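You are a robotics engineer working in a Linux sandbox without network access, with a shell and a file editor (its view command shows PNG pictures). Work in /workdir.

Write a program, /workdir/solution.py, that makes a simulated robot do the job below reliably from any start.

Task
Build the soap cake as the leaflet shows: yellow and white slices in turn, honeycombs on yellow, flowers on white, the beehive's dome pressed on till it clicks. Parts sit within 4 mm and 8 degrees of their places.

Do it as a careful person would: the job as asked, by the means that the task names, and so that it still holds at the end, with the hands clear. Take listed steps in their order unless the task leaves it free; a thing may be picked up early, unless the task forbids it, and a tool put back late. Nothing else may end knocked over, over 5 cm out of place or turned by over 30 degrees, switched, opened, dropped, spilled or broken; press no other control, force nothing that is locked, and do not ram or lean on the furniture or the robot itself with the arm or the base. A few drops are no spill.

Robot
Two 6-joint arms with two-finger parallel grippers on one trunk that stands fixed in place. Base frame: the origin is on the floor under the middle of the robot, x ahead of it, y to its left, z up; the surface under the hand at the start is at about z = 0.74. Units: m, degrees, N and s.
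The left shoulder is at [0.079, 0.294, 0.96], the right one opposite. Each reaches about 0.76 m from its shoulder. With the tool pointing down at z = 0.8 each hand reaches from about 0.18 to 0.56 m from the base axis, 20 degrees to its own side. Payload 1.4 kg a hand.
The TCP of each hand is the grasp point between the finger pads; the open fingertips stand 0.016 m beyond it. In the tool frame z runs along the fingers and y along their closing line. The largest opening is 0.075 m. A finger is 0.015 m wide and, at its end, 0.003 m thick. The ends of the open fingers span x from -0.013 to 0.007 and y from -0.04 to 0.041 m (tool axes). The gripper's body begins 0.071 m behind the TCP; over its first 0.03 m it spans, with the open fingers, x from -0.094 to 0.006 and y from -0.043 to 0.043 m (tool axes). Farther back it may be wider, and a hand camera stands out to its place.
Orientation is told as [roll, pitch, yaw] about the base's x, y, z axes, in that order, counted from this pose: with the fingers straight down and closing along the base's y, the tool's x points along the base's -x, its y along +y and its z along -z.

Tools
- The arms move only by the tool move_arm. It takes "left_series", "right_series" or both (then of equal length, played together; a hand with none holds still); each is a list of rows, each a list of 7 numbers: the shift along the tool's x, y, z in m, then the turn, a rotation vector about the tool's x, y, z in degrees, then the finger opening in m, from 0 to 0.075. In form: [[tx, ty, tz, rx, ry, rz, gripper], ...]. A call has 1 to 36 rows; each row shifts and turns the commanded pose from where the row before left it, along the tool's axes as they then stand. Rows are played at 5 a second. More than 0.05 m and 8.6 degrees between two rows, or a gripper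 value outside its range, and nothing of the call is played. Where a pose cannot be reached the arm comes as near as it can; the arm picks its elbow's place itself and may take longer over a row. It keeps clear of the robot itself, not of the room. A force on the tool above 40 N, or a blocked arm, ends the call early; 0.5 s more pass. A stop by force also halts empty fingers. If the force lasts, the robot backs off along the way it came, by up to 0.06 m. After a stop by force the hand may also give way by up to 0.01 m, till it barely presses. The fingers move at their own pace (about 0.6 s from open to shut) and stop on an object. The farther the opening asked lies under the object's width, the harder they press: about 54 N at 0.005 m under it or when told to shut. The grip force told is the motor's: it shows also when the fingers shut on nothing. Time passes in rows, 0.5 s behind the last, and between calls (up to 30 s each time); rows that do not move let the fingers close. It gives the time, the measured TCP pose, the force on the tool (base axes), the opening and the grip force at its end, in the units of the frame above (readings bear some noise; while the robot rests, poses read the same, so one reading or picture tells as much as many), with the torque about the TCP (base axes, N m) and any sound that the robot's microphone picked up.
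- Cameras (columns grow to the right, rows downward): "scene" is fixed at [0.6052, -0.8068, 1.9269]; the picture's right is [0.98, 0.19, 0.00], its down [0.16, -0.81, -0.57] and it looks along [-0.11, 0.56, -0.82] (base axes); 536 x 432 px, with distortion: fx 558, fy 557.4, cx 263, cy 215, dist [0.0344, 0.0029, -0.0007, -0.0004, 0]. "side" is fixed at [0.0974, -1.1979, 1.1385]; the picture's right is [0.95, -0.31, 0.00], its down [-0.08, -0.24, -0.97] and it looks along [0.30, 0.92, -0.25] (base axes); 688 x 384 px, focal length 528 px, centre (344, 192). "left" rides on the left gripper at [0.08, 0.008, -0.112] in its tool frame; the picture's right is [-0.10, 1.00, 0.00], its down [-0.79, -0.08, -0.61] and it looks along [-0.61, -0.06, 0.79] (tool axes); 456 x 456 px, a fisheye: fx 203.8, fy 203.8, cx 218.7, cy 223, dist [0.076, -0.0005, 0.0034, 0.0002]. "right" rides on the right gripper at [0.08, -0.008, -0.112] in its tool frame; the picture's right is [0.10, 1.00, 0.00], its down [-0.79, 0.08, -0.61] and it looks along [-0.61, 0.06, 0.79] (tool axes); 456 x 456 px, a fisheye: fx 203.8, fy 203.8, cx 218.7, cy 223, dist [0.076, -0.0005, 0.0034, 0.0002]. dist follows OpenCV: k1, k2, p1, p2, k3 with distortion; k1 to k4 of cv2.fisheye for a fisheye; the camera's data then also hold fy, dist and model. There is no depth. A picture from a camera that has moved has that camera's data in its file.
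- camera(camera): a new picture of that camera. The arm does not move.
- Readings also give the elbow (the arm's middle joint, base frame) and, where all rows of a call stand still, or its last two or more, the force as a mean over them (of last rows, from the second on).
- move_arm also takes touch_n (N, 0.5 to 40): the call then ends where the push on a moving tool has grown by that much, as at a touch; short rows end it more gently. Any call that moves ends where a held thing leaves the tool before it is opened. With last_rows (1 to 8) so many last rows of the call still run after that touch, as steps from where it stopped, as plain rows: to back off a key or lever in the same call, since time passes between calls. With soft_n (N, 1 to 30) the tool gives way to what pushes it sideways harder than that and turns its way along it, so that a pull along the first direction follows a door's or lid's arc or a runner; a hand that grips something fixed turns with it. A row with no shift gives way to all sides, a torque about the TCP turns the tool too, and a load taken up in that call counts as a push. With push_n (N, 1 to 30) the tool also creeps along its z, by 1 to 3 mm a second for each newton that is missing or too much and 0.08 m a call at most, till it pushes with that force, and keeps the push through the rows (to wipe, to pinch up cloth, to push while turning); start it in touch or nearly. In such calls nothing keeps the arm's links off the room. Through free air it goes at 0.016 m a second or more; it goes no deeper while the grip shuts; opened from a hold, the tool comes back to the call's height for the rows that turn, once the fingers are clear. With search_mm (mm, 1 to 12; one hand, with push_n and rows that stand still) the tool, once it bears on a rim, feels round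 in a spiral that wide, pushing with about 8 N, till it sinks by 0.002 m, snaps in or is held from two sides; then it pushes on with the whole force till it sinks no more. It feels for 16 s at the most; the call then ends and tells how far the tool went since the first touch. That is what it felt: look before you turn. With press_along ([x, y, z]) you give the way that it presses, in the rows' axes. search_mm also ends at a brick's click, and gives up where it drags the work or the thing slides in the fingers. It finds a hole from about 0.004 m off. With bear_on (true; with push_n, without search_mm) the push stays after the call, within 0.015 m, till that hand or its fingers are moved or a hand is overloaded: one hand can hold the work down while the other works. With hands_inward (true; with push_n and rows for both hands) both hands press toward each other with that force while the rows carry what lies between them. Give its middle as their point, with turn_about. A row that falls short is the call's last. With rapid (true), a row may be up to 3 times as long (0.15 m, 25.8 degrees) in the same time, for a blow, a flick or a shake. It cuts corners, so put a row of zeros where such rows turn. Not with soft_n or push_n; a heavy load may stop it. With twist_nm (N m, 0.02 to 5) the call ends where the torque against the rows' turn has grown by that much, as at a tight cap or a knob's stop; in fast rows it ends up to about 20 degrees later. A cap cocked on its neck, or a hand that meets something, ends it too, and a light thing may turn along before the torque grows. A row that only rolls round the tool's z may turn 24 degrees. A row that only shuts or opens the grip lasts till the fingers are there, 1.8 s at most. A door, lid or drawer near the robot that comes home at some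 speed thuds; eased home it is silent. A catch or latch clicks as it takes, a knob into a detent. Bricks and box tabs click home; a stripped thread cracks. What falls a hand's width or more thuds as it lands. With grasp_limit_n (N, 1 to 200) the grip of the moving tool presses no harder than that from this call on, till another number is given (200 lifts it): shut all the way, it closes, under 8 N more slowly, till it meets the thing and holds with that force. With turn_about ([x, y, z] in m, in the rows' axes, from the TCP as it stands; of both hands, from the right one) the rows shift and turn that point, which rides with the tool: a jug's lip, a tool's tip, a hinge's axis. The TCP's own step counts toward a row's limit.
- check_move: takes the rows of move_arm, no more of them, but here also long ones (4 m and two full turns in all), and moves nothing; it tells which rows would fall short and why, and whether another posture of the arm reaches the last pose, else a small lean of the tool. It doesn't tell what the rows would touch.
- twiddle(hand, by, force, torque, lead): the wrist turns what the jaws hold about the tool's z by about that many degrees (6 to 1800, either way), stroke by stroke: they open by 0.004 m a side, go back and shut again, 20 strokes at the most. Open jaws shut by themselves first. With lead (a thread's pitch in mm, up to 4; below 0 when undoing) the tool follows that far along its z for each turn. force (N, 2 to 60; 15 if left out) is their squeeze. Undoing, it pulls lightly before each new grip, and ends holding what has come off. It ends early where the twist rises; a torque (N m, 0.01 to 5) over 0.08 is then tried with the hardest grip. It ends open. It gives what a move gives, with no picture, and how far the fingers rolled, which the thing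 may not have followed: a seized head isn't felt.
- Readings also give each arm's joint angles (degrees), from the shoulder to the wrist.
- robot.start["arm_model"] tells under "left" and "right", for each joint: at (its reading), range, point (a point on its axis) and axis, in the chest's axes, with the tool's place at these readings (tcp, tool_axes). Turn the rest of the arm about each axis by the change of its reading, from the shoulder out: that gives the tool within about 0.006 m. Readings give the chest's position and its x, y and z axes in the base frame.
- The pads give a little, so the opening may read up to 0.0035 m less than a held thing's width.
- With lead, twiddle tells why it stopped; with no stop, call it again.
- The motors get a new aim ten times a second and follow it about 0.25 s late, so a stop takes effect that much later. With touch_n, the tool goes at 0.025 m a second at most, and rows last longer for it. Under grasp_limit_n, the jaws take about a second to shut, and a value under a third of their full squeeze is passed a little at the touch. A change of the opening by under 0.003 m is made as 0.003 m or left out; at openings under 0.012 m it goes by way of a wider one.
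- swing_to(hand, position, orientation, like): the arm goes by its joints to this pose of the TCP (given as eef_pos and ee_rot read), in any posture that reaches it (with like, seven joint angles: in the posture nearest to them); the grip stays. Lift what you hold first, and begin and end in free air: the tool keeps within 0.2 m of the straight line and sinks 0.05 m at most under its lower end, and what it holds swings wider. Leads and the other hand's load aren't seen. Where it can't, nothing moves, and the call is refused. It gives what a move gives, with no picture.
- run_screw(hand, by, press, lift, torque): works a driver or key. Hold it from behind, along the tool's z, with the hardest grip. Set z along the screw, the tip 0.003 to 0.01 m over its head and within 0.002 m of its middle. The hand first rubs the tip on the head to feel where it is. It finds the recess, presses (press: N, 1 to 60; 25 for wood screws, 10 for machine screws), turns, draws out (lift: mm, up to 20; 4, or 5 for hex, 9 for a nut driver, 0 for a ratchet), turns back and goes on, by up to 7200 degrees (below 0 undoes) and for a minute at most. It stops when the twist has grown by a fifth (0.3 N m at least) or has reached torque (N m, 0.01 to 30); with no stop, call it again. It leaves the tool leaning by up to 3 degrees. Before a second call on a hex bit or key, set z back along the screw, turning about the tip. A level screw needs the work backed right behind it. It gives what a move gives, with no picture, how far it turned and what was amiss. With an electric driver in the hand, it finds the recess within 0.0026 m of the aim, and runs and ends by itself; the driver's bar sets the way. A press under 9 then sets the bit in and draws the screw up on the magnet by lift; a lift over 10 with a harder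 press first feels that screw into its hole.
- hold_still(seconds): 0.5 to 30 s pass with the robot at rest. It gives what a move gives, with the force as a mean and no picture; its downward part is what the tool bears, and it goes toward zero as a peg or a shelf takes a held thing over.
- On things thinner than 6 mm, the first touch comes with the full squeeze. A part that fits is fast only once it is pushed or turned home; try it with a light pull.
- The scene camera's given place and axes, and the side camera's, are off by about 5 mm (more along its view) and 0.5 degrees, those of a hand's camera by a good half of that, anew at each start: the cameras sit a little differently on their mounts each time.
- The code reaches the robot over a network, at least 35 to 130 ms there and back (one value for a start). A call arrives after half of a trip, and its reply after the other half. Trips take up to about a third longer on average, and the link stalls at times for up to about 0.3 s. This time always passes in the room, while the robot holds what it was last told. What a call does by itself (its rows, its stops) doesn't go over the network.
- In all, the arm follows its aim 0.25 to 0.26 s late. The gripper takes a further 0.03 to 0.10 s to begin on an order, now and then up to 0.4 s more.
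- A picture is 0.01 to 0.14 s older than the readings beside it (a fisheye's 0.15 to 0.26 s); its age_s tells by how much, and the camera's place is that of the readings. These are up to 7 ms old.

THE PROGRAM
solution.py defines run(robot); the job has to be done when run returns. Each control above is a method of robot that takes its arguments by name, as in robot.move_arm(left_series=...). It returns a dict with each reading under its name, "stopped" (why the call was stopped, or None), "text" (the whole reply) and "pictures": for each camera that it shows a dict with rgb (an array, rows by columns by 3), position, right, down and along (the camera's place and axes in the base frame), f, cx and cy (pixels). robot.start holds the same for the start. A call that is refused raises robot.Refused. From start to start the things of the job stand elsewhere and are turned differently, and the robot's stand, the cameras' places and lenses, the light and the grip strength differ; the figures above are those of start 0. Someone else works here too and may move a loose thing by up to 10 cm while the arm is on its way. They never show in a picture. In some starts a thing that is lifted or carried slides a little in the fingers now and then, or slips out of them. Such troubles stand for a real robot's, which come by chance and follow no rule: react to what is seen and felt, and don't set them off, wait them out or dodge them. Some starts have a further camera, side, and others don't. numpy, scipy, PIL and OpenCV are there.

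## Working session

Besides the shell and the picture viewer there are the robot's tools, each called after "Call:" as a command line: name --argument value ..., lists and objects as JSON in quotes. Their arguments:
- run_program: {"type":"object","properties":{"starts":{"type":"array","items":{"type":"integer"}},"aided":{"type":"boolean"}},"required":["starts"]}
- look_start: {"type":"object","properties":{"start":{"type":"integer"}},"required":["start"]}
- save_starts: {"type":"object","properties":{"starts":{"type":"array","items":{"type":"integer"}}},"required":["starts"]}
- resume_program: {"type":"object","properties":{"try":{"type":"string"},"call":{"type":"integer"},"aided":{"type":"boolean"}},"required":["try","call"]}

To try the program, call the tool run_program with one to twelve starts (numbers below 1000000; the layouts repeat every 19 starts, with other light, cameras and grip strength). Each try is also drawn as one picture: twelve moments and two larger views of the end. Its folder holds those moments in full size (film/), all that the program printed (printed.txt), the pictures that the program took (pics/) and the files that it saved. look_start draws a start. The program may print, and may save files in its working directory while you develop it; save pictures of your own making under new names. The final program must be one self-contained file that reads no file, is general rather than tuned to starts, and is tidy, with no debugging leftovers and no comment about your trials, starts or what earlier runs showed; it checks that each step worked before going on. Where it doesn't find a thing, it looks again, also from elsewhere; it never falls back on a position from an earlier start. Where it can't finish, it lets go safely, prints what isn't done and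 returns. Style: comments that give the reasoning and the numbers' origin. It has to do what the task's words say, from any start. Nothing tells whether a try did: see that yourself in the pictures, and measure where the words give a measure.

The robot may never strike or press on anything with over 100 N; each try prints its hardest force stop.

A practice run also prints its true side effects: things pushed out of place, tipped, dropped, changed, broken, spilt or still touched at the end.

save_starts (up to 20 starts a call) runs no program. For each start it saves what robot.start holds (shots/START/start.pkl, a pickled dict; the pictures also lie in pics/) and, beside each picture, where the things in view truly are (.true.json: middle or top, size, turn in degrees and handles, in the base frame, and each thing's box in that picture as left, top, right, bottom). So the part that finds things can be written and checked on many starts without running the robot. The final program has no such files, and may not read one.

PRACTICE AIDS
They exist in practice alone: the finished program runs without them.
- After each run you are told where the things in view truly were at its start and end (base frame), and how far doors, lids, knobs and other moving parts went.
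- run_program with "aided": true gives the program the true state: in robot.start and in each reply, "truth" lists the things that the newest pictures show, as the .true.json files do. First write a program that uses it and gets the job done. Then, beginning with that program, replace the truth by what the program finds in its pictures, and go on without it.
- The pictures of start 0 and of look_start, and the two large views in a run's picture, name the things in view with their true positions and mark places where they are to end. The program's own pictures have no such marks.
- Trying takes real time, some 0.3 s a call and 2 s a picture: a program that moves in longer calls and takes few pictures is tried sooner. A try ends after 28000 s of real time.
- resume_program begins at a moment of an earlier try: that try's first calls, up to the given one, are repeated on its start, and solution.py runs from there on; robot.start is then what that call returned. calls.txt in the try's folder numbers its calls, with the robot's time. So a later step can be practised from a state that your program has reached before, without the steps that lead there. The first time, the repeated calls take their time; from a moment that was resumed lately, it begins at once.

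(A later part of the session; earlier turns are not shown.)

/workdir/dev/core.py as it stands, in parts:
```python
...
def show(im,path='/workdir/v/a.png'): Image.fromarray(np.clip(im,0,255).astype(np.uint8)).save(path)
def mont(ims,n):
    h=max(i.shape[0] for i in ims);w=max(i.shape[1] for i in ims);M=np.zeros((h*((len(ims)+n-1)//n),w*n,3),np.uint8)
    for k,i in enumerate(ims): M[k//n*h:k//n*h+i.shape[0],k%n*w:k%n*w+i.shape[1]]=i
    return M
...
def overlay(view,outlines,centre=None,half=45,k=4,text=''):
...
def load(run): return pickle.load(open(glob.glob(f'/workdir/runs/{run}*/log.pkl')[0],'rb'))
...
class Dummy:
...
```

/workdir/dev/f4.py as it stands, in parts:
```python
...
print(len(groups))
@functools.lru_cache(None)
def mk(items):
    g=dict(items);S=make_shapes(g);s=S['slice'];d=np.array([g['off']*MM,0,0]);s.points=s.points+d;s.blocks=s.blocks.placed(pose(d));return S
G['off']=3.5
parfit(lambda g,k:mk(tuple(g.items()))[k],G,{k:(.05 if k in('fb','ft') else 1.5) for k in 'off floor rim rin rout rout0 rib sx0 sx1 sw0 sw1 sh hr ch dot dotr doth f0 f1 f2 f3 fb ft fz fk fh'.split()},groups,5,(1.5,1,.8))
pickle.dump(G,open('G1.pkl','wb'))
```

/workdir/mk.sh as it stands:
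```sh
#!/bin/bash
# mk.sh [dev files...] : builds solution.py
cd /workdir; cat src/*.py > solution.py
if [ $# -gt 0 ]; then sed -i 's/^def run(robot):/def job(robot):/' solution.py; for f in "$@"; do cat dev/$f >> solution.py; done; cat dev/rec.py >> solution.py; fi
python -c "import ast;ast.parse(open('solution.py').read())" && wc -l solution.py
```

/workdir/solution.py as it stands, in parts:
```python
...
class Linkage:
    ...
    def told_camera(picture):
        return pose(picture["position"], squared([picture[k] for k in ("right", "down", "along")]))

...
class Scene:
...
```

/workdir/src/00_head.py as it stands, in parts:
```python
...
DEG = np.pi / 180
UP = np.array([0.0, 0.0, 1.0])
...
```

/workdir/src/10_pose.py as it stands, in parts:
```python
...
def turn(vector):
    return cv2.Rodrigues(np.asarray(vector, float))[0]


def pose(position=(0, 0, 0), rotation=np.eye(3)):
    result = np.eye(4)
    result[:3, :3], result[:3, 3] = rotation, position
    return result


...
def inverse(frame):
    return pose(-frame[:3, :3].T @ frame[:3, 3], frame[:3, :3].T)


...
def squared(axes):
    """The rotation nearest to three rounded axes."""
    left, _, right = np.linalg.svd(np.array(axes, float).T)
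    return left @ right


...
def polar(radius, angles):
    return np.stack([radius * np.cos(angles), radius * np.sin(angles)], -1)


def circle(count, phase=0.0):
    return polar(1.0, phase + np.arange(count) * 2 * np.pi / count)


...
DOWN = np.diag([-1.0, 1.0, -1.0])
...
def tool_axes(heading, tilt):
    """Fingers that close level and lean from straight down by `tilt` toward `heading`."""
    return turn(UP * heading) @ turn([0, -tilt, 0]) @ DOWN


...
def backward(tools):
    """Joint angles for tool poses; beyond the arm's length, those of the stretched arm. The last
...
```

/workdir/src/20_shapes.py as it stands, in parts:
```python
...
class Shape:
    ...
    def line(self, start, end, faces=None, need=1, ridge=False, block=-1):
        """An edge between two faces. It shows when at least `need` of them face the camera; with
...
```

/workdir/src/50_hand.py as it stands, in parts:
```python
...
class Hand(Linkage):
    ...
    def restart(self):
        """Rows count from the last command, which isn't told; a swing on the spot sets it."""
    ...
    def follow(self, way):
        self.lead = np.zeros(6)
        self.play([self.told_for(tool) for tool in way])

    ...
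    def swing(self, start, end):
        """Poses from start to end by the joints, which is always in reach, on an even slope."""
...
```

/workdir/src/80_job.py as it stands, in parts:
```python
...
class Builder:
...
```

Call:
run_program --starts '[2]'

```text
start 2: the program ran to its end; ended at 582 s after 433 calls; force stops 0; side effects: cake slice4 is still touched; picture: runs/011_start2/film.png
truly, at the start (base frame, m): cake plate middle [0.49, -0.045, 0.752], turned -90.0 degrees; soap honeycomb middle [0.594, -0.258, 0.751], turned 167.0 degrees; goat milk soap slice middle [0.421, 0.12, 0.773], turned 0.0 degrees; soap flower middle [0.625, -0.318, 0.747], turned 160.0 degrees; turmeric soap slice middle [0.388, 0.286, 0.773], turned -15.0 degrees; turmeric soap slice middle [0.307, 0.162, 0.767], turned -113.0 degrees; soap honeycomb middle [0.496, -0.481, 0.747], turned 102.0 degrees; goat milk soap slice middle [0.508, 0.113, 0.773], turned -38.0 degrees; goat milk soap slice middle [0.664, 0.436, 0.767], turned -109.0 degrees; turmeric soap slice middle [0.514, 0.21, 0.773], turned 180.0 degrees; soap honeycomb middle [0.669, -0.115, 0.747], turned -45.0 degrees; goat milk soap slice middle [0.514, 0.364, 0.771], turned 61.0 degrees; soap flower middle [0.282, -0.025, 0.747], turned -21.0 degrees; soap flower middle [0.485, -0.337, 0.753], turned -95.0 degrees; turmeric soap slice middle [0.654, 0.218, 0.771], turned -64.0 degrees; soap honeycomb middle [0.403, -0.388, 0.753], turned -95.0 degrees
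truly, at the end (base frame, m): cake plate middle [0.49, -0.045, 0.752], turned -90.0 degrees; soap honeycomb middle [0.594, -0.258, 0.751], turned 167.0 degrees; goat milk soap slice middle [0.421, 0.12, 0.773], turned 0.0 degrees; soap flower middle [0.625, -0.318, 0.747], turned 160.0 degrees; turmeric soap slice middle [0.388, 0.286, 0.773], turned -15.0 degrees; turmeric soap slice middle [0.307, 0.162, 0.767], turned -113.0 degrees; soap honeycomb middle [0.496, -0.481, 0.747], turned 102.0 degrees; goat milk soap slice middle [0.508, 0.113, 0.773], turned -38.0 degrees; goat milk soap slice middle [0.664, 0.436, 0.767], turned -109.0 degrees; turmeric soap slice middle [0.322, 0.381, 0.97], turned -72.0 degrees; soap honeycomb middle [0.669, -0.115, 0.747], turned -45.0 degrees; goat milk soap slice middle [0.514, 0.364, 0.771], turned 61.0 degrees; soap flower middle [0.282, -0.025, 0.747], turned -21.0 degrees; soap flower middle [0.485, -0.337, 0.753], turned -95.0 degrees; turmeric soap slice middle [0.654, 0.218, 0.771], turned -64.0 degrees; soap honeycomb middle [0.403, -0.388, 0.753], turned -95.0 degrees
the yellow slice did not go down
the yellow slice did not go down
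the yellow slice did not go down
the yellow slice did not go down
the yellow slice did not go down
the yellow slice did not go down
the yellow slice did not go down
the yellow slice did not go down
the yellow slice did not go down
the yellow slice did not go down
the yellow slice did not go down
the yellow slice did not go down
the yellow slice did not go down
the yellow slice did not go down
the yellow slice did not go down
the yellow slice did not go down
not done: yellow slice
real 868 cpu 43 calls 434 seated 0
```

```bash
cd /workdir && head -60 runs/011_start2/trace.txt
```

```text
43 FOUND 4 3433 4223 4 1 1 4 2422 4444
43 FETCH yellow slice [506 215 746] lean 0 left w 55 floor 24 head -79 tilt 16 slack 40
46    settle z 82.6
47      miss [-0.2 -0.3 -0.4] [2.0 -1.1 -2.2] lead [0.0 0.0 0.0] F [-5 2 0]
48      miss [-0.1 0.1 0.1] [0.1 -0.4 -1.4] lead [1.6 -0.9 -1.7] F [0 -1 2]
49    settle z 47.3
50      miss [0.0 -0.0 0.3] [0.3 0.5 -2.6] lead [1.6 -0.9 -1.7] F [-0 -0 2]
51      miss [0.0 -0.2 0.2] [1.1 0.2 2.2] lead [1.8 -0.5 -3.8] F [1 0 -0]
52      miss [0.0 0.0 0.2] [-0.2 0.2 1.8] lead [2.6 -0.3 -2.0] F [-3 -0 0]
53    fingers 0.0 -> 54.3, 50 N
55    held True moved [0.0 0.7 0.0 0.3 -0.0 -2.3]
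55  DELIVER seat 4 [428 -41 750] head -47 tilt 17 slack 31
57    held True moved [0.1 0.0 0.0 0.2 -0.0 0.0]
57    settle z 95.6
58      miss [0.3 -0.5 0.7] [3.1 0.9 -4.4] lead [0.0 0.0 0.0] F [-1 1 1]
59      miss [-0.2 0.1 -0.2] [0.7 -0.7 0.1] lead [2.2 0.6 -3.5] F [-4 3 -2]
59    settle z 61.6
60      miss [-0.2 -0.1 -0.2] [0.6 -1.0 1.3] lead [2.2 0.6 -3.5] F [-2 2 -0]
61      miss [-0.1 0.1 -0.2] [-0.4 -0.1 0.7] lead [2.6 -0.1 -2.5] F [-4 4 -1]
62      miss [-0.2 -0.1 -0.2] [0.8 -0.9 2.0] lead [2.3 -0.2 -1.9] F [3 -2 -0]
63      miss [0.3 0.4 -0.1] [-2.7 2.2 -1.1] lead [2.9 -0.8 -0.3] F [-5 4 -1]
64    held True moved [-0.2 -0.2 -0.3 0.2 -0.1 -0.3]
64    settle z 61.4
65      miss [0.3 0.2 -0.4] [-1.1 0.3 0.4] lead [0.9 0.7 -1.2] F [1 -2 -0]
66      miss [0.1 0.1 -0.3] [-0.3 0.1 -0.7] lead [0.2 0.8 -0.9] F [-4 3 -1]
67    held True moved [-0.1 0.1 -0.1 0.1 0.0 -0.2]
67    settle z 61.2
68      miss [-0.1 0.1 0.1] [-0.4 -0.1 -1.9] lead [0.2 0.8 -0.9] F [-4 4 -1]
69      miss [-0.1 -0.0 0.2] [0.1 -0.3 -1.4] lead [-0.1 0.8 -2.4] F [0 0 0]
70      miss [-0.5 -0.4 0.1] [2.7 -2.2 1.4] lead [-0.1 0.6 -3.6] F [-2 1 -1]
71      miss [-0.2 -0.0 0.1] [0.6 -0.3 0.2] lead [1.9 -0.9 -2.4] F [2 -1 0]
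72    held True moved [-0.1 0.1 0.1 0.1 0.0 -0.2]
72    settle z 48.3
73      miss [-0.2 0.0 0.1] [-0.4 -0.8 -3.3] lead [2.3 -1.0 -2.3] F [-1 1 5]
74      miss [-0.1 0.1 -0.1] [-0.0 -1.1 -1.3] lead [2.0 -1.5 -4.9] F [2 -2 12]
75      miss [-0.1 0.1 -0.0] [-0.1 -0.7 -1.5] lead [2.0 -2.3 -6.0] F [-3 4 8]
76    held True moved [0.1 -0.2 -0.5 0.0 -0.0 0.1]
76    settle z 99.1
77      miss [0.3 -0.1 -0.4] [-1.7 1.4 11.6] lead [2.0 -2.8 -7.2] F [0 -0 -3]
77 SETBACK the yellow slice did not go down
78  DELIVER seat 4 [427 -42 750] head -48 tilt 16 slack 31
80    held True moved [0.2 0.9 0.6 0.1 0.1 0.1]
80    settle z 95.2
81      miss [-1.0 -0.3 0.1] [3.1 -4.1 2.0] lead [0.0 0.0 0.0] F [3 -3 -2]
82      miss [0.3 0.3 0.1] [-1.4 1.6 -2.8] lead [2.3 -2.7 1.6] F [-2 2 -0]
83      miss [0.0 0.0 0.0] [0.3 0.1 -0.3] lead [1.4 -1.6 -0.7] F [-3 3 -0]
83    settle z 61.2
84      miss [0.1 0.1 -0.0] [0.0 0.2 -3.5] lead [1.4 -1.6 -0.7] F [-2 2 0]
85      miss [0.1 -0.1 0.0] [-0.7 1.0 1.8] lead [1.4 -1.5 -3.5] F [-5 4 0]
86      miss [0.0 0.0 0.0] [-0.9 0.9 1.6] lead [0.8 -0.7 -2.1] F [-2 2 -1]
87      miss [0.0 0.0 -0.1] [-0.8 0.7 1.4] lead [0.1 0.0 -0.8] F [3 -3 -1]
88    held True moved [-0.2 -0.3 -0.1 0.1 -0.0 -0.1]
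88    settle z 61.2
89      miss [0.2 -0.1 -0.0] [1.2 -0.1 3.1] lead [-0.5 0.6 0.3] F [5 -4 -2]
90      miss [0.2 0.0 -0.1] [-0.1 0.5 -1.0] lead [0.4 0.3 2.8] F [-2 2 -2]
91      miss [0.0 -0.1 -0.0] [0.7 -0.3 -0.1] lead [0.3 0.6 2.0] F [-2 1 -1]
92      miss [0.1 -0.1 -0.0] [0.6 0.2 -0.3] lead [0.8 0.4 1.9] F [-2 1 -1]
93    held True moved [-0.1 0.1 -0.0 0.1 0.0 -0.1]
93    settle z 61.1
94      miss [0.2 0.2 -0.0] [-1.0 1.3 -2.8] lead [1.2 0.5 1.6] F [-4 3 -1]
```

```bash
cd /workdir/dev && cat >> core.py <<'E'
def rdir(run): return sorted(glob.glob(f'/workdir/runs/{run}*'))[0]
def views(run): return pickle.load(open(rdir(run)+'/views.pkl','rb'))
def rgb(run,n): return np.array(Image.open(glob.glob(rdir(run)+'/pics/%03d_*.png'%n)[0]).convert('RGB'))
def told(r,side): return pose(r[side+'_eef_pos'],Rotation.from_euler('xyz',r[side+'_ee_rot'],degrees=True).as_matrix()@DOWN)
def moves(log):
    "n, side, command angles, read angles, kw, reply"
    S=log[0][2];cmd={};chest=pose(S["chest position"],squared(S["chest axes"]))
    B={s:inverse(chest@pose([*S['arm_model'][s]['point'][0][:2],0])) for s in('left','right')}
    for n,(name,kw,r) in enumerate(log):
        if name=='swing_to': s=kw['hand'];cmd[s]=pose(kw['position'],Rotation.from_euler('xyz',kw['orientation'],degrees=True).as_matrix()@DOWN)
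        elif name=='move_arm':
            s='left' if 'left_series' in kw else 'right'
            for row in kw[s+'_series']: cmd[s]=cmd[s]@pose(row[:3],turn(np.array(row[3:6])*DEG))
        else: continue
        yield n,s,backward(B[s]@cmd[s])/DEG,backward(B[s]@told(r,s))/DEG,kw,r
class V0: pass
def shot(run,n,half=None,k=3,marks=True,V=None,centre=(222,205)):
    V=V or views(run);v=V0();v.rgb=rgb(run,n);F=[f for f in V[n]['fits'] if f[5] or f[1]>.5] if n in V and marks else []
    im=overlay(v,[np.vstack([f[0] for f in F if f[4]==t]+[np.zeros((0,2))]) for t in(False,True)],None if half is None else centre,half,k,'%s %d'%(run,n))
    o=np.zeros(2) if half is None else np.array(centre)-half;seen={}
    for f in F:
        p=(f[0].mean(0)-o)*k;c=tuple((p/25).astype(int));seen[c]=seen.get(c,0)+1
        cv2.putText(im,f[6][0][:2]+'%d/%d'%(f[1]*100,f[3])+('' if f[5] else 'n'),(int(p[0])+10,int(p[1])+11*seen[c]),0,.4,(0,0,255) if f[4] else (200,0,0))
    return im
E
cat > sh.py <<'E'
from core import *
# sh.py half k cols run:n,n,.. (n- : no marks)
half=int(sys.argv[1]) or None;k=float(sys.argv[2]);ims=[]
for a in sys.argv[4:]:
    run,ns=a.split(':');V=views(run)
    for n in ns.split(','): ims.append(shot(run,int(n.rstrip('-')),half,k,not n.endswith('-'),V))
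show(mont(ims,int(sys.argv[3])))
E
python sh.py 130 3 2 011:76,76- ; python - <<'E'
from core import *
last=None
for n,s,c,q,kw,r in moves(load('011')):
    if 55<n<100: print(n,'dc',c-last[0],'dq',q-last[1],'c-q',c-q)
    last=c,q
E
```

```text
56 dc [-31.86   5.88 -19.75   4.95  -2.67 -33.18] dq [-31.94   5.33 -20.3    6.15  -2.16 -32.61] c-q [ 0.02  0.27  0.23 -0.87 -0.57 -0.51]
58 dc [-0.03  0.69  2.73 -3.37 -0.12 -0.17] dq [-0.11  0.67  2.61 -3.31 -0.03 -0.11] c-q [ 0.1   0.29  0.35 -0.93 -0.66 -0.57]
59 dc [ 0.03  0.36  0.26 -0.86 -0.54 -0.43] dq [ 0.01  0.08  0.91 -1.31 -0.9  -0.83] c-q [ 0.12  0.58 -0.29 -0.48 -0.3  -0.17]
60 dc [-0.04  2.02  4.12 -6.15 -0.   -0.04] dq [ 0.05  2.29  3.88 -5.97  0.06 -0.  ] c-q [ 0.04  0.31 -0.05 -0.66 -0.37 -0.21]
61 dc [ 0.04 -0.03 -0.16  0.06  0.14  0.18] dq [-0.01 -0.04 -0.1  -0.13  0.01  0.02] c-q [ 0.09  0.32 -0.11 -0.47 -0.25 -0.05]
62 dc [ 0.   -0.06 -0.06  0.17  0.13  0.16] dq [ 0.04 -0.01  0.29 -0.07  0.06 -0.01] c-q [ 0.06  0.27 -0.46 -0.23 -0.18  0.12]
63 dc [ 0.03 -0.03 -0.32  0.23  0.07  0.17] dq [ 0.05  0.22 -0.98  0.24  0.04  0.11] c-q [ 0.03  0.02  0.19 -0.24 -0.15  0.18]
65 dc [-0.07  0.19 -0.25  0.76 -0.    0.31] dq [-0.11 -0.09  0.4  -0.04 -0.02 -0.03] c-q [ 0.06  0.31 -0.45  0.56 -0.13  0.53]
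66 dc [-0.13  0.21 -0.49  0.68  0.03  0.3 ] dq [-0.06  0.03 -0.28  0.55  0.02  0.11] c-q [-0.    0.48 -0.66  0.69 -0.12  0.71]
68 dc [-0.07 -0.04  0.13  0.02  0.06  0.13] dq [-0.1   0.22 -0.52  0.73 -0.02  0.57] c-q [ 0.03  0.22 -0.01 -0.01 -0.04  0.27]
69 dc [-0.01  0.15  0.29 -0.35  0.06 -0.13] dq [ 0.    0.02  0.08 -0.03  0.07  0.02] c-q [ 0.02  0.36  0.19 -0.33 -0.05  0.13]
70 dc [ 0.    0.02  0.24 -0.37  0.01 -0.15] dq [-0.07  0.01  0.62 -0.18 -0.12 -0.16] c-q [ 0.1   0.38 -0.19 -0.53  0.09  0.13]
71 dc [ 0.06  0.02 -0.24 -0.36  0.11 -0.05] dq [ 0.05  0.04 -0.35 -0.24  0.02  0.01] c-q [ 0.11  0.36 -0.09 -0.65  0.17  0.07]
73 dc [ 0.03  0.84  1.11 -2.31  0.2  -0.15] dq [ 0.04  0.81  0.55 -1.43  0.08  0.02] c-q [ 0.11  0.39  0.46 -1.53  0.29 -0.1 ]
74 dc [-0.03  0.18  0.47 -0.71  0.11 -0.15] dq [-0.02 -0.32  0.75 -0.76 -0.03 -0.19] c-q [ 0.1   0.89  0.18 -1.48  0.43 -0.06]
75 dc [-0.03  0.03 -0.13 -0.11  0.14 -0.02] dq [-0.01  0.09 -0.13  0.11  0.07  0.01] c-q [ 0.08  0.83  0.18 -1.69  0.5  -0.08]
77 dc [-0.07 -2.83 -5.73  8.88 -0.11  0.39] dq [ 0.09 -1.66 -5.32  7.07  0.09  0.1 ] c-q [-0.07 -0.34 -0.23  0.12  0.3   0.21]
78 dc [ 0.11 -0.64 -4.82  5.91 -0.29 -0.17] dq [ 0.01 -0.87 -4.6   5.74 -0.16 -0.02] c-q [ 0.03 -0.11 -0.45  0.29  0.16  0.06]
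79 dc [-0.12 -0.36  2.06 -1.54 -0.21  0.28] dq [-0.08  0.03  0.7  -0.05 -0.03 -0.01] c-q [-0.01 -0.5   0.91 -1.21 -0.02  0.35]
81 dc [ 0.21 -0.58  4.5  -4.87  0.66 -0.47] dq [ 0.12 -1.24  6.11 -5.77  0.1  -0.  ] c-q [ 0.07  0.15 -0.7  -0.31  0.54 -0.12]
82 dc [ 0.14  0.14 -0.5  -0.38  0.42 -0.13] dq [ 0.17  0.09 -1.17 -0.24  0.53 -0.07] c-q [ 0.05  0.21 -0.02 -0.44  0.43 -0.17]
83 dc [ 0.11  0.11  0.29 -0.09  0.01 -0.06] dq [ 0.01 -0.01  0.63 -0.16  0.03 -0.06] c-q [ 0.15  0.33 -0.36 -0.37  0.4  -0.18]
84 dc [-0.04  2.02  4.21 -6.17 -0.01 -0.05] dq [-0.07  1.82  3.96 -5.8  -0.02 -0.07] c-q [ 0.17  0.53 -0.1  -0.74  0.41 -0.16]
85 dc [-0.03  0.41  0.06 -0.27 -0.01  0.02] dq [ 0.01  0.85 -0.4  -0.38  0.07  0.03] c-q [ 0.13  0.08  0.36 -0.64  0.32 -0.17]
86 dc [ 0.   -0.37  0.29  0.02 -0.07  0.  ] dq [ 0.01 -0.11  0.1  -0.05 -0.07 -0.01] c-q [ 0.12 -0.17  0.54 -0.56  0.32 -0.16]
87 dc [ 0.   -0.35  0.3   0.07 -0.02 -0.  ] dq [ 0.03 -0.08  0.05  0.01 -0.02 -0.07] c-q [ 0.1  -0.45  0.8  -0.51  0.31 -0.09]
89 dc [ 0.1   0.06 -0.65  0.99 -0.16  0.12] dq [ 0.1  -0.14  0.47  0.04  0.08  0.09] c-q [ 0.1  -0.25 -0.32  0.45  0.07 -0.06]
90 dc [-0.02  0.14 -0.86  0.84 -0.2   0.06] dq [-0.03  0.07 -1.11  1.03 -0.15 -0.03] c-q [ 0.11 -0.18 -0.07  0.26  0.02  0.04]
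91 dc [-0.04  0.13 -0.09  0.11 -0.07  0.07] dq [-0.04  0.07  0.13  0.08 -0.    0.04] c-q [ 0.1  -0.12 -0.29  0.3  -0.05  0.07]
92 dc [-0.04  0.1  -0.07 -0.03 -0.07  0.05] dq [ 0.02  0.02 -0.08 -0.01  0.07  0.  ] c-q [ 0.04 -0.05 -0.28  0.28 -0.2   0.12]
94 dc [ 0.03  0.02 -0.02 -0.16 -0.02  0.07] dq [ 0.   -0.   -0.52  0.19 -0.05  0.01] c-q [ 0.07 -0.03  0.22 -0.06 -0.17  0.17]
95 dc [ 0.05  0.17  0.29 -0.14 -0.    0.07] dq [ 0.02 -0.04  0.86 -0.01 -0.05 -0.06] c-q [ 0.1   0.19 -0.35 -0.2  -0.12  0.31]
96 dc [ 0.04  0.1  -0.22 -0.22  0.04  0.09] dq [-0.04  0.24 -1.09  0.01  0.02 -0.05] c-q [ 0.17  0.04  0.53 -0.43 -0.1   0.45]
97 dc [-0.    0.03  0.46 -0.21  0.02  0.13] dq [ 0.05 -0.06  0.48 -0.09  0.04  0.22] c-q [ 0.12  0.14  0.51 -0.55 -0.12  0.36]
99 dc [ 0.01  1.12  1.13 -2.13 -0.14 -0.01] dq [-0.02  0.61  1.44 -1.78 -0.02  0.23] c-q [ 0.15  0.66  0.2  -0.91 -0.23  0.11]Traceback (most recent call last):
  File "/workdir/dev/sh.py", line 6, in <module>
    for n in ns.split(','): ims.append(shot(run,int(n.rstrip('-')),half,k,not n.endswith('-'),V))
                                       ~~~~^^^^^^^^^^^^^^^^^^^^^^^^^^^^^^^^^^^^^^^^^^^^^^^^^^^^^
  File "/workdir/dev/core.py", line 64, in shot
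    V=V or views(run);v=V0();v.rgb=rgb(run,n);F=[f for f in V[n]['fits'] if f[5] or f[1]>.5] if n in V and marks else []
                                   ~~~^^^^^^^
  File "/workdir/dev/core.py", line 49, in rgb
    def rgb(run,n): return np.array(Image.open(glob.glob(rdir(run)+'/pics/%03d_*.png'%n)[0]).convert('RGB'))
                                               ~~~~~~~~~~~~~~~~~~~~~~~~~~~~~~~~~~~~~~~~~^^^
IndexError: list index out of range
```

View /workdir/v/a.png

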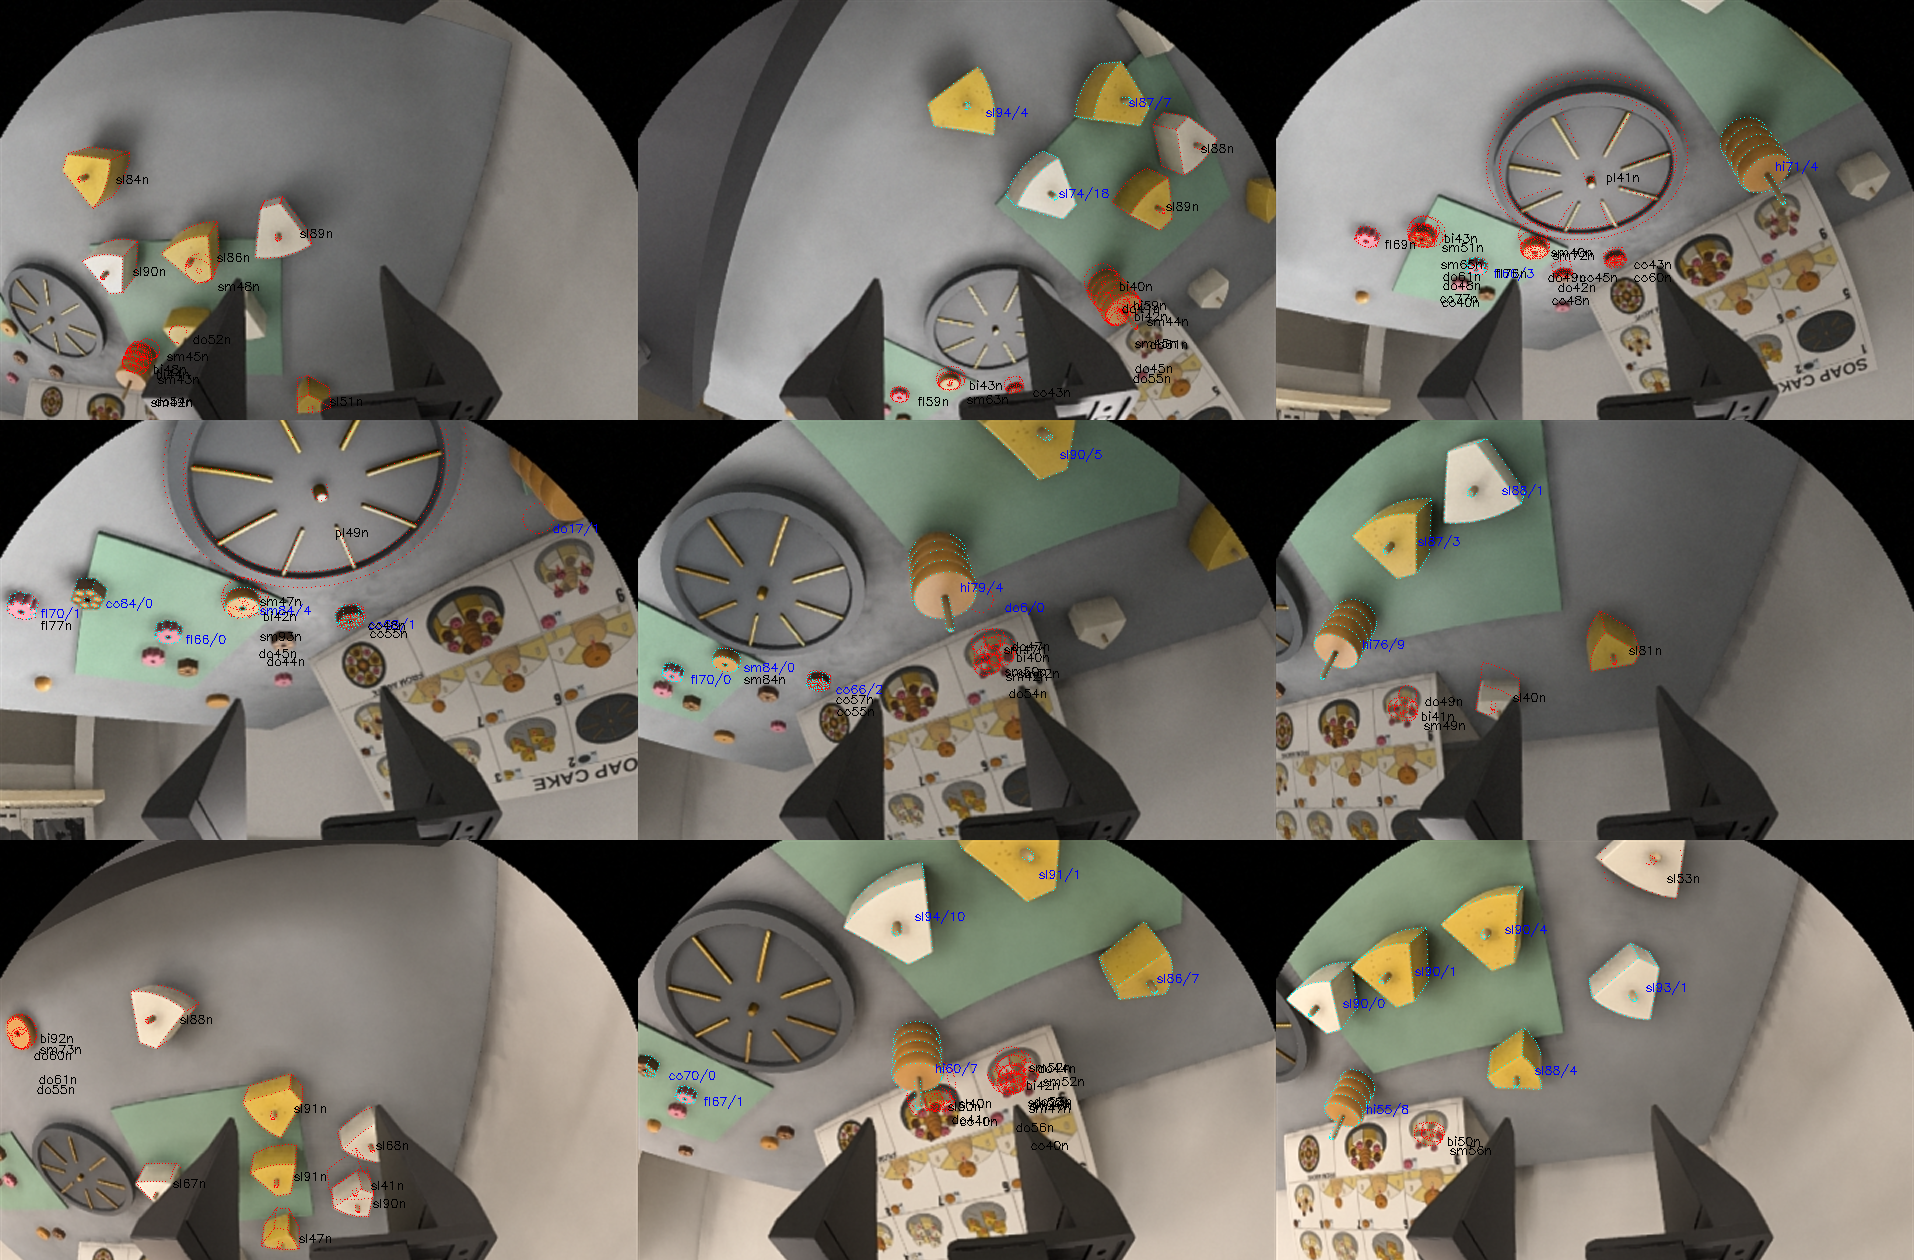

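```bash
cd /workdir/dev && ls ../runs/011_start2/pics | grep png | tr '\n' ' ' | cut -c1-700; echo; sed -n 58,70p ../runs/011_start2/calls.txt; python - <<'E'
from core import *
log=load('011');S=Scene(Dummy(log[0][2]));h=S.hands[0]
M={n:(c,q) for n,s,c,q,kw,r in moves(log)}
D=[]
for n,(name,kw,r) in enumerate(log):
    if name=='camera' and n>50 and n-1 in M:
        p=r['pictures']['left'];q=backward(inverse(h.told_base)@h.told_camera(p)@inverse(h.told_mount))/DEG
        D.append(q-M[n-1][1])
print(np.abs(D).max(0),np.std(D,0))
import subprocess;print(subprocess.run('ls ../runs; cat ../runs/007_start8/solution.py | tail -32',shell=True,capture_output=True,text=True).stdout[-2200:])
E
```

```text
000_left.png 000_right.png 000_scene.png 000_side.png 007_left.png 012_right.png 015_right.png 020_left.png 023_left.png 025_left.png 028_left.png 030_left.png 033_left.png 035_left.png 038_left.png 040_left.png 043_left.png 047_right.png 050_right.png 052_right.png 055_right.png 057_right.png 062_left.png 065_left.png 072_left.png 075_left.png 083_left.png 086_left.png 092_left.png 096_left.png 101_left.png 110_left.png 116_left.png 121_left.png 126_left.png 130_left.png 137_left.png 141_left.png 146_left.png 154_left.png 159_left.png 165_left.png 169_left.png 173_left.png 183_left.png 189_left.png 194_left.png 198_left.png 203_left.png 213_left.png 218_left.png 223_left.png 228_left.png 23

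58 126.6 s move_arm
59 127.8 s move_arm
60 129.6 s move_arm
61 130.8 s move_arm
62 132.1 s move_arm
63 133.3 s move_arm
64 133.4 s camera
65 135.0 s move_arm
66 136.2 s move_arm
67 136.3 s camera
68 137.9 s move_arm
69 139.1 s move_arm
70 140.3 s move_arm
[0.1  0.31 0.46 0.31 0.13 0.07] [0.02 0.05 0.09 0.07 0.03 0.03]
002_start0
003_start0
004_start0
005_start5
006_start3
007_start8
008_start8
009_start1
009_start8
010_start0
010_start10
010_start12
010_start14
010_start16
010_start17
010_start2
010_start3
010_start4
010_start6
011_start2
def HT(h,t,roll=0): return Rot.from_euler('xyz',[roll,-t,h],degrees=True).as_matrix()@R0
def azim(side,p): return np.degrees(np.arctan2(p[1]-BASE[side][1],p[0]-BASE[side][0]))
def run(robot):
    A={s:Arm(robot,s) for s in ('left','right')}
    P0={};RR={}
    for s,p,R in (('left',[.52,.12,.88],HT(-25,25)),('right',[.50,-.25,.85],HT(20,20))):
        r=robot.swing_to(hand=s,position=p,orientation=[float(x) for x in R2rpy(R)]); A[s].p=np.array(p);A[s].R=R;P0[s]=np.array(p);RR[s]=R
    D=[]
    def step(tag,paths,wait=0):
        kw={}
        for s in A:
            rows=[]
            for p,R in paths[s]:
                rows+=A[s].rows(p,R,.075);A[s].p=p;A[s].R=R
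            kw[s+'_series']=rows+[[0,0,0,0,0,0,.075]]*wait
        r=robot.move_arm(**kw);D.append((tag,{s:(A[s].p,A[s].R,T[s]) for s in A},{k:v for k,v in r.items() if k!='text'}));return r
    rng=np.random.default_rng(0)
    for k in range(24):
        T={s:P0[s]+rng.normal(0,.01,3) for s in A}
        step('pre',{s:[(T[s]+[0,0,.025],RR[s])] for s in A})
        mode=k%3
        if mode==0: r=step('fast',{s:[(T[s],RR[s])] for s in A},3)
        if mode==1: r=step('slow',{s:[(T[s]+[0,0,z],RR[s]) for z in (.015,.009,.005,.003,.002,.001,0)] for s in A},3)
        if mode==2: r=step('dith',{s:[(T[s],RR[s])]+[fk(s,ik(s,T[s],RR[s])+np.radians([.3,.6,-.6,1,1,1])*u) for u in (1,1,-.8,-.8,.6,.6,-.4,-.4,.2,0)] for s in A},3)
        if k<3:
            for i in range(3):
                r=robot.hold_still(seconds=.6);D.append(('hold',D[-1][1],r))
        for i in range(4):
            r=step('it%d'%i,{s:[(A[s].p+(T[s]-r[s+'_eef_pos'])*[.8,.8,0],RR[s])] for s in A},2)
        for i in range(2):
            r=step('down',{s:[(A[s].p+[0,0,-z],RR[s]) for z in (.001,.002,.003)] for s in A},2)
    pickle.dump(D,open('fr.pkl','wb'))
```

```bash
cd /workdir/dev && python - <<'E'
s=open('core.py').read()
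s=s.replace("""def rgb(run,n): return np.array(Image.open(glob.glob(rdir(run)+'/pics/%03d_*.png'%n)[0]).convert('RGB'))""",
"""@functools.lru_cache(None)
def picfiles(run):
    F=sorted((f for f in glob.glob(rdir(run)+'/pics/*.png') if '/000_' not in f),key=lambda f:int(f.split('/')[-1].split('_')[0]))
    return dict(zip([int(l.split()[0]) for l in open(rdir(run)+'/calls.txt') if 'camera' in l],F))
def rgb(run,n): return np.array(Image.open(picfiles(run)[n]).convert('RGB'))""")
open('core.py','w').write(s)
E
cat > x_fr.py <<'E'
def job(robot):
    b=Builder(robot);H=b.hands;Z=[0,0,0,0,0,0,.075];out=[]
    T={}
    for h,(r,hd,t) in zip(H,((.5,-47,16),(.55,0,24))):
        h.restart();a=-h.sign*20*DEG;T[h]=h.base@pose([*polar(r,a),-.09],tool_axes(a+hd*DEG,t*DEG))
        h.follow(h.swing(h.tool,T[h]))
    def both(dz,rest=0):
        rows={h.side+'_series':[[*(h.command[:3,:3].T@UP*d).tolist(),0,0,0,.075] for d in dz]+[Z]*rest for h in H}
        return robot.move_arm(**rows)
    for k in range(6):
        both([.01,.01],2);both([-.005,-.01,-.005])
        for i in range(10):
            if k%3==0: both([],1)
            if k%3==1: robot.hold_still(seconds=.5)
            if k%3==2: both([(-1)**i*1e-4])
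    for i in range(14): both([-.001],1)
    for i in range(3): both([],15)
E
cd .. && ./mk.sh x_fr.py && cd dev && python sh.py 130 3 2 011:76,76-
```

```text
1657 solution.py
```

Call:
run_program --starts '[2]'

```text
start 2: the program ran to its end; ended at 106 s after 93 calls; force stops 0; side effects: none; picture: runs/012_start2/film.png
truly, at the start (base frame, m): cake plate middle [0.49, -0.045, 0.752], turned -90.0 degrees; soap honeycomb middle [0.594, -0.258, 0.751], turned 167.0 degrees; goat milk soap slice middle [0.421, 0.12, 0.773], turned 0.0 degrees; soap flower middle [0.625, -0.318, 0.747], turned 160.0 degrees; turmeric soap slice middle [0.388, 0.286, 0.773], turned -15.0 degrees; turmeric soap slice middle [0.307, 0.162, 0.767], turned -113.0 degrees; soap honeycomb middle [0.496, -0.481, 0.747], turned 102.0 degrees; goat milk soap slice middle [0.508, 0.113, 0.773], turned -38.0 degrees; goat milk soap slice middle [0.664, 0.436, 0.767], turned -109.0 degrees; turmeric soap slice middle [0.514, 0.21, 0.773], turned 180.0 degrees; soap honeycomb middle [0.669, -0.115, 0.747], turned -45.0 degrees; goat milk soap slice middle [0.514, 0.364, 0.771], turned 61.0 degrees; soap flower middle [0.282, -0.025, 0.747], turned -21.0 degrees; soap flower middle [0.485, -0.337, 0.753], turned -95.0 degrees; turmeric soap slice middle [0.654, 0.218, 0.771], turned -64.0 degrees; soap honeycomb middle [0.403, -0.388, 0.753], turned -95.0 degrees
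truly, at the end (base frame, m): cake plate middle [0.49, -0.045, 0.752], turned -90.0 degrees; soap honeycomb middle [0.594, -0.258, 0.751], turned 167.0 degrees; goat milk soap slice middle [0.421, 0.12, 0.773], turned 0.0 degrees; soap flower middle [0.625, -0.318, 0.747], turned 160.0 degrees; turmeric soap slice middle [0.388, 0.286, 0.773], turned -15.0 degrees; turmeric soap slice middle [0.307, 0.162, 0.767], turned -113.0 degrees; soap honeycomb middle [0.496, -0.481, 0.747], turned 102.0 degrees; goat milk soap slice middle [0.508, 0.113, 0.773], turned -38.0 degrees; goat milk soap slice middle [0.664, 0.436, 0.767], turned -109.0 degrees; turmeric soap slice middle [0.514, 0.21, 0.773], turned 180.0 degrees; soap honeycomb middle [0.669, -0.115, 0.747], turned -45.0 degrees; goat milk soap slice middle [0.514, 0.364, 0.771], turned 61.0 degrees; soap flower middle [0.282, -0.025, 0.747], turned -21.0 degrees; soap flower middle [0.485, -0.337, 0.753], turned -95.0 degrees; turmeric soap slice middle [0.654, 0.218, 0.771], turned -64.0 degrees; soap honeycomb middle [0.403, -0.388, 0.753], turned -95.0 degrees
real 78 cpu 0 calls 94 seated 0
```

```bash
cd /workdir/dev && cat plot.py | head -20; cat > j1.py <<'E'
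from core import *
log=load(sys.argv[1]);S=log[0][2];chest=pose(S["chest position"],squared(S["chest axes"]))
B={s:inverse(chest@pose([*S['arm_model'][s]['point'][0][:2],0])) for s in('left','right')};cmd={};D={'left':[],'right':[]}
for n,(name,kw,r) in enumerate(log):
    if name=='swing_to': cmd[kw['hand']]=pose(kw['position'],Rotation.from_euler('xyz',kw['orientation'],degrees=True).as_matrix()@DOWN)
    for s in B:
        for row in kw.get(s+'_series',[]): cmd[s]=cmd[s]@pose(row[:3],turn(np.array(row[3:6])*DEG))
        if n>4: D[s].append(np.r_[r['time_s'],(backward(B[s]@told(r,s))-backward(B[s]@cmd[s]))/DEG])
im=np.full((800,1500,3),255,np.uint8);C=[(0,0,0),(255,0,0),(0,160,0),(0,0,255),(200,0,200),(0,200,200)]
for k,s in enumerate(D):
    d=np.array(D[s]);x=(d[:,0]-d[0,0])/np.ptp(d[:,0])*1480+10
    for y in np.arange(-1,1.1,.5): cv2.line(im,(0,int(200+400*k-y*170)),(1500,int(200+400*k-y*170)),(210,210,210))
    for j in range(6):
        P=np.c_[x,200+400*k-d[:,1+j]*170].astype(np.int32);cv2.polylines(im,[P],False,C[j])
        for p in P: cv2.circle(im,tuple(p),2,C[j],-1)
show(im,'/workdir/v/b.png')
E
python j1.py 012
```

```text
import numpy as np,cv2
COL=[(220,0,0),(0,150,0),(0,0,230),(200,140,0),(160,0,160),(0,160,160),(0,0,0)]
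def plot(series,w=440,h=260,title='',dots=False):
    im=np.full((h,w,3),255,np.uint8);X=np.concatenate([np.asarray(s[0],float) for s in series]);Y=np.concatenate([np.asarray(s[1],float) for s in series])
    x0,x1,y0,y1=X.min(),X.max()+1e-9,Y.min(),Y.max()+1e-9
    f=lambda x,y:(int(40+(x-x0)/(x1-x0)*(w-50)),int(h-18-(y-y0)/(y1-y0)*(h-36)))
    if y0<0<y1: cv2.line(im,f(x0,0),f(x1,0),(200,200,200))
    if x0<0<x1: cv2.line(im,f(0,y0),f(0,y1),(200,200,200))
    for k,(x,y) in enumerate(series):
        P=[f(a,b) for a,b in zip(x,y)]
        if not dots: cv2.polylines(im,[np.array(P)],False,COL[k%7],1,cv2.LINE_AA)
        for p in P: cv2.circle(im,p,2 if dots else 1,COL[k%7],-1)
    for t,p in (('%.2f'%y1,(0,22)),('%.2f'%y0,(0,h-18)),('%.2f'%x0,(40,h-4)),('%.2f'%x1,(w-45,h-4)),(title,(100,12))): cv2.putText(im,t,p,0,.4,(0,0,0))
    return im
```

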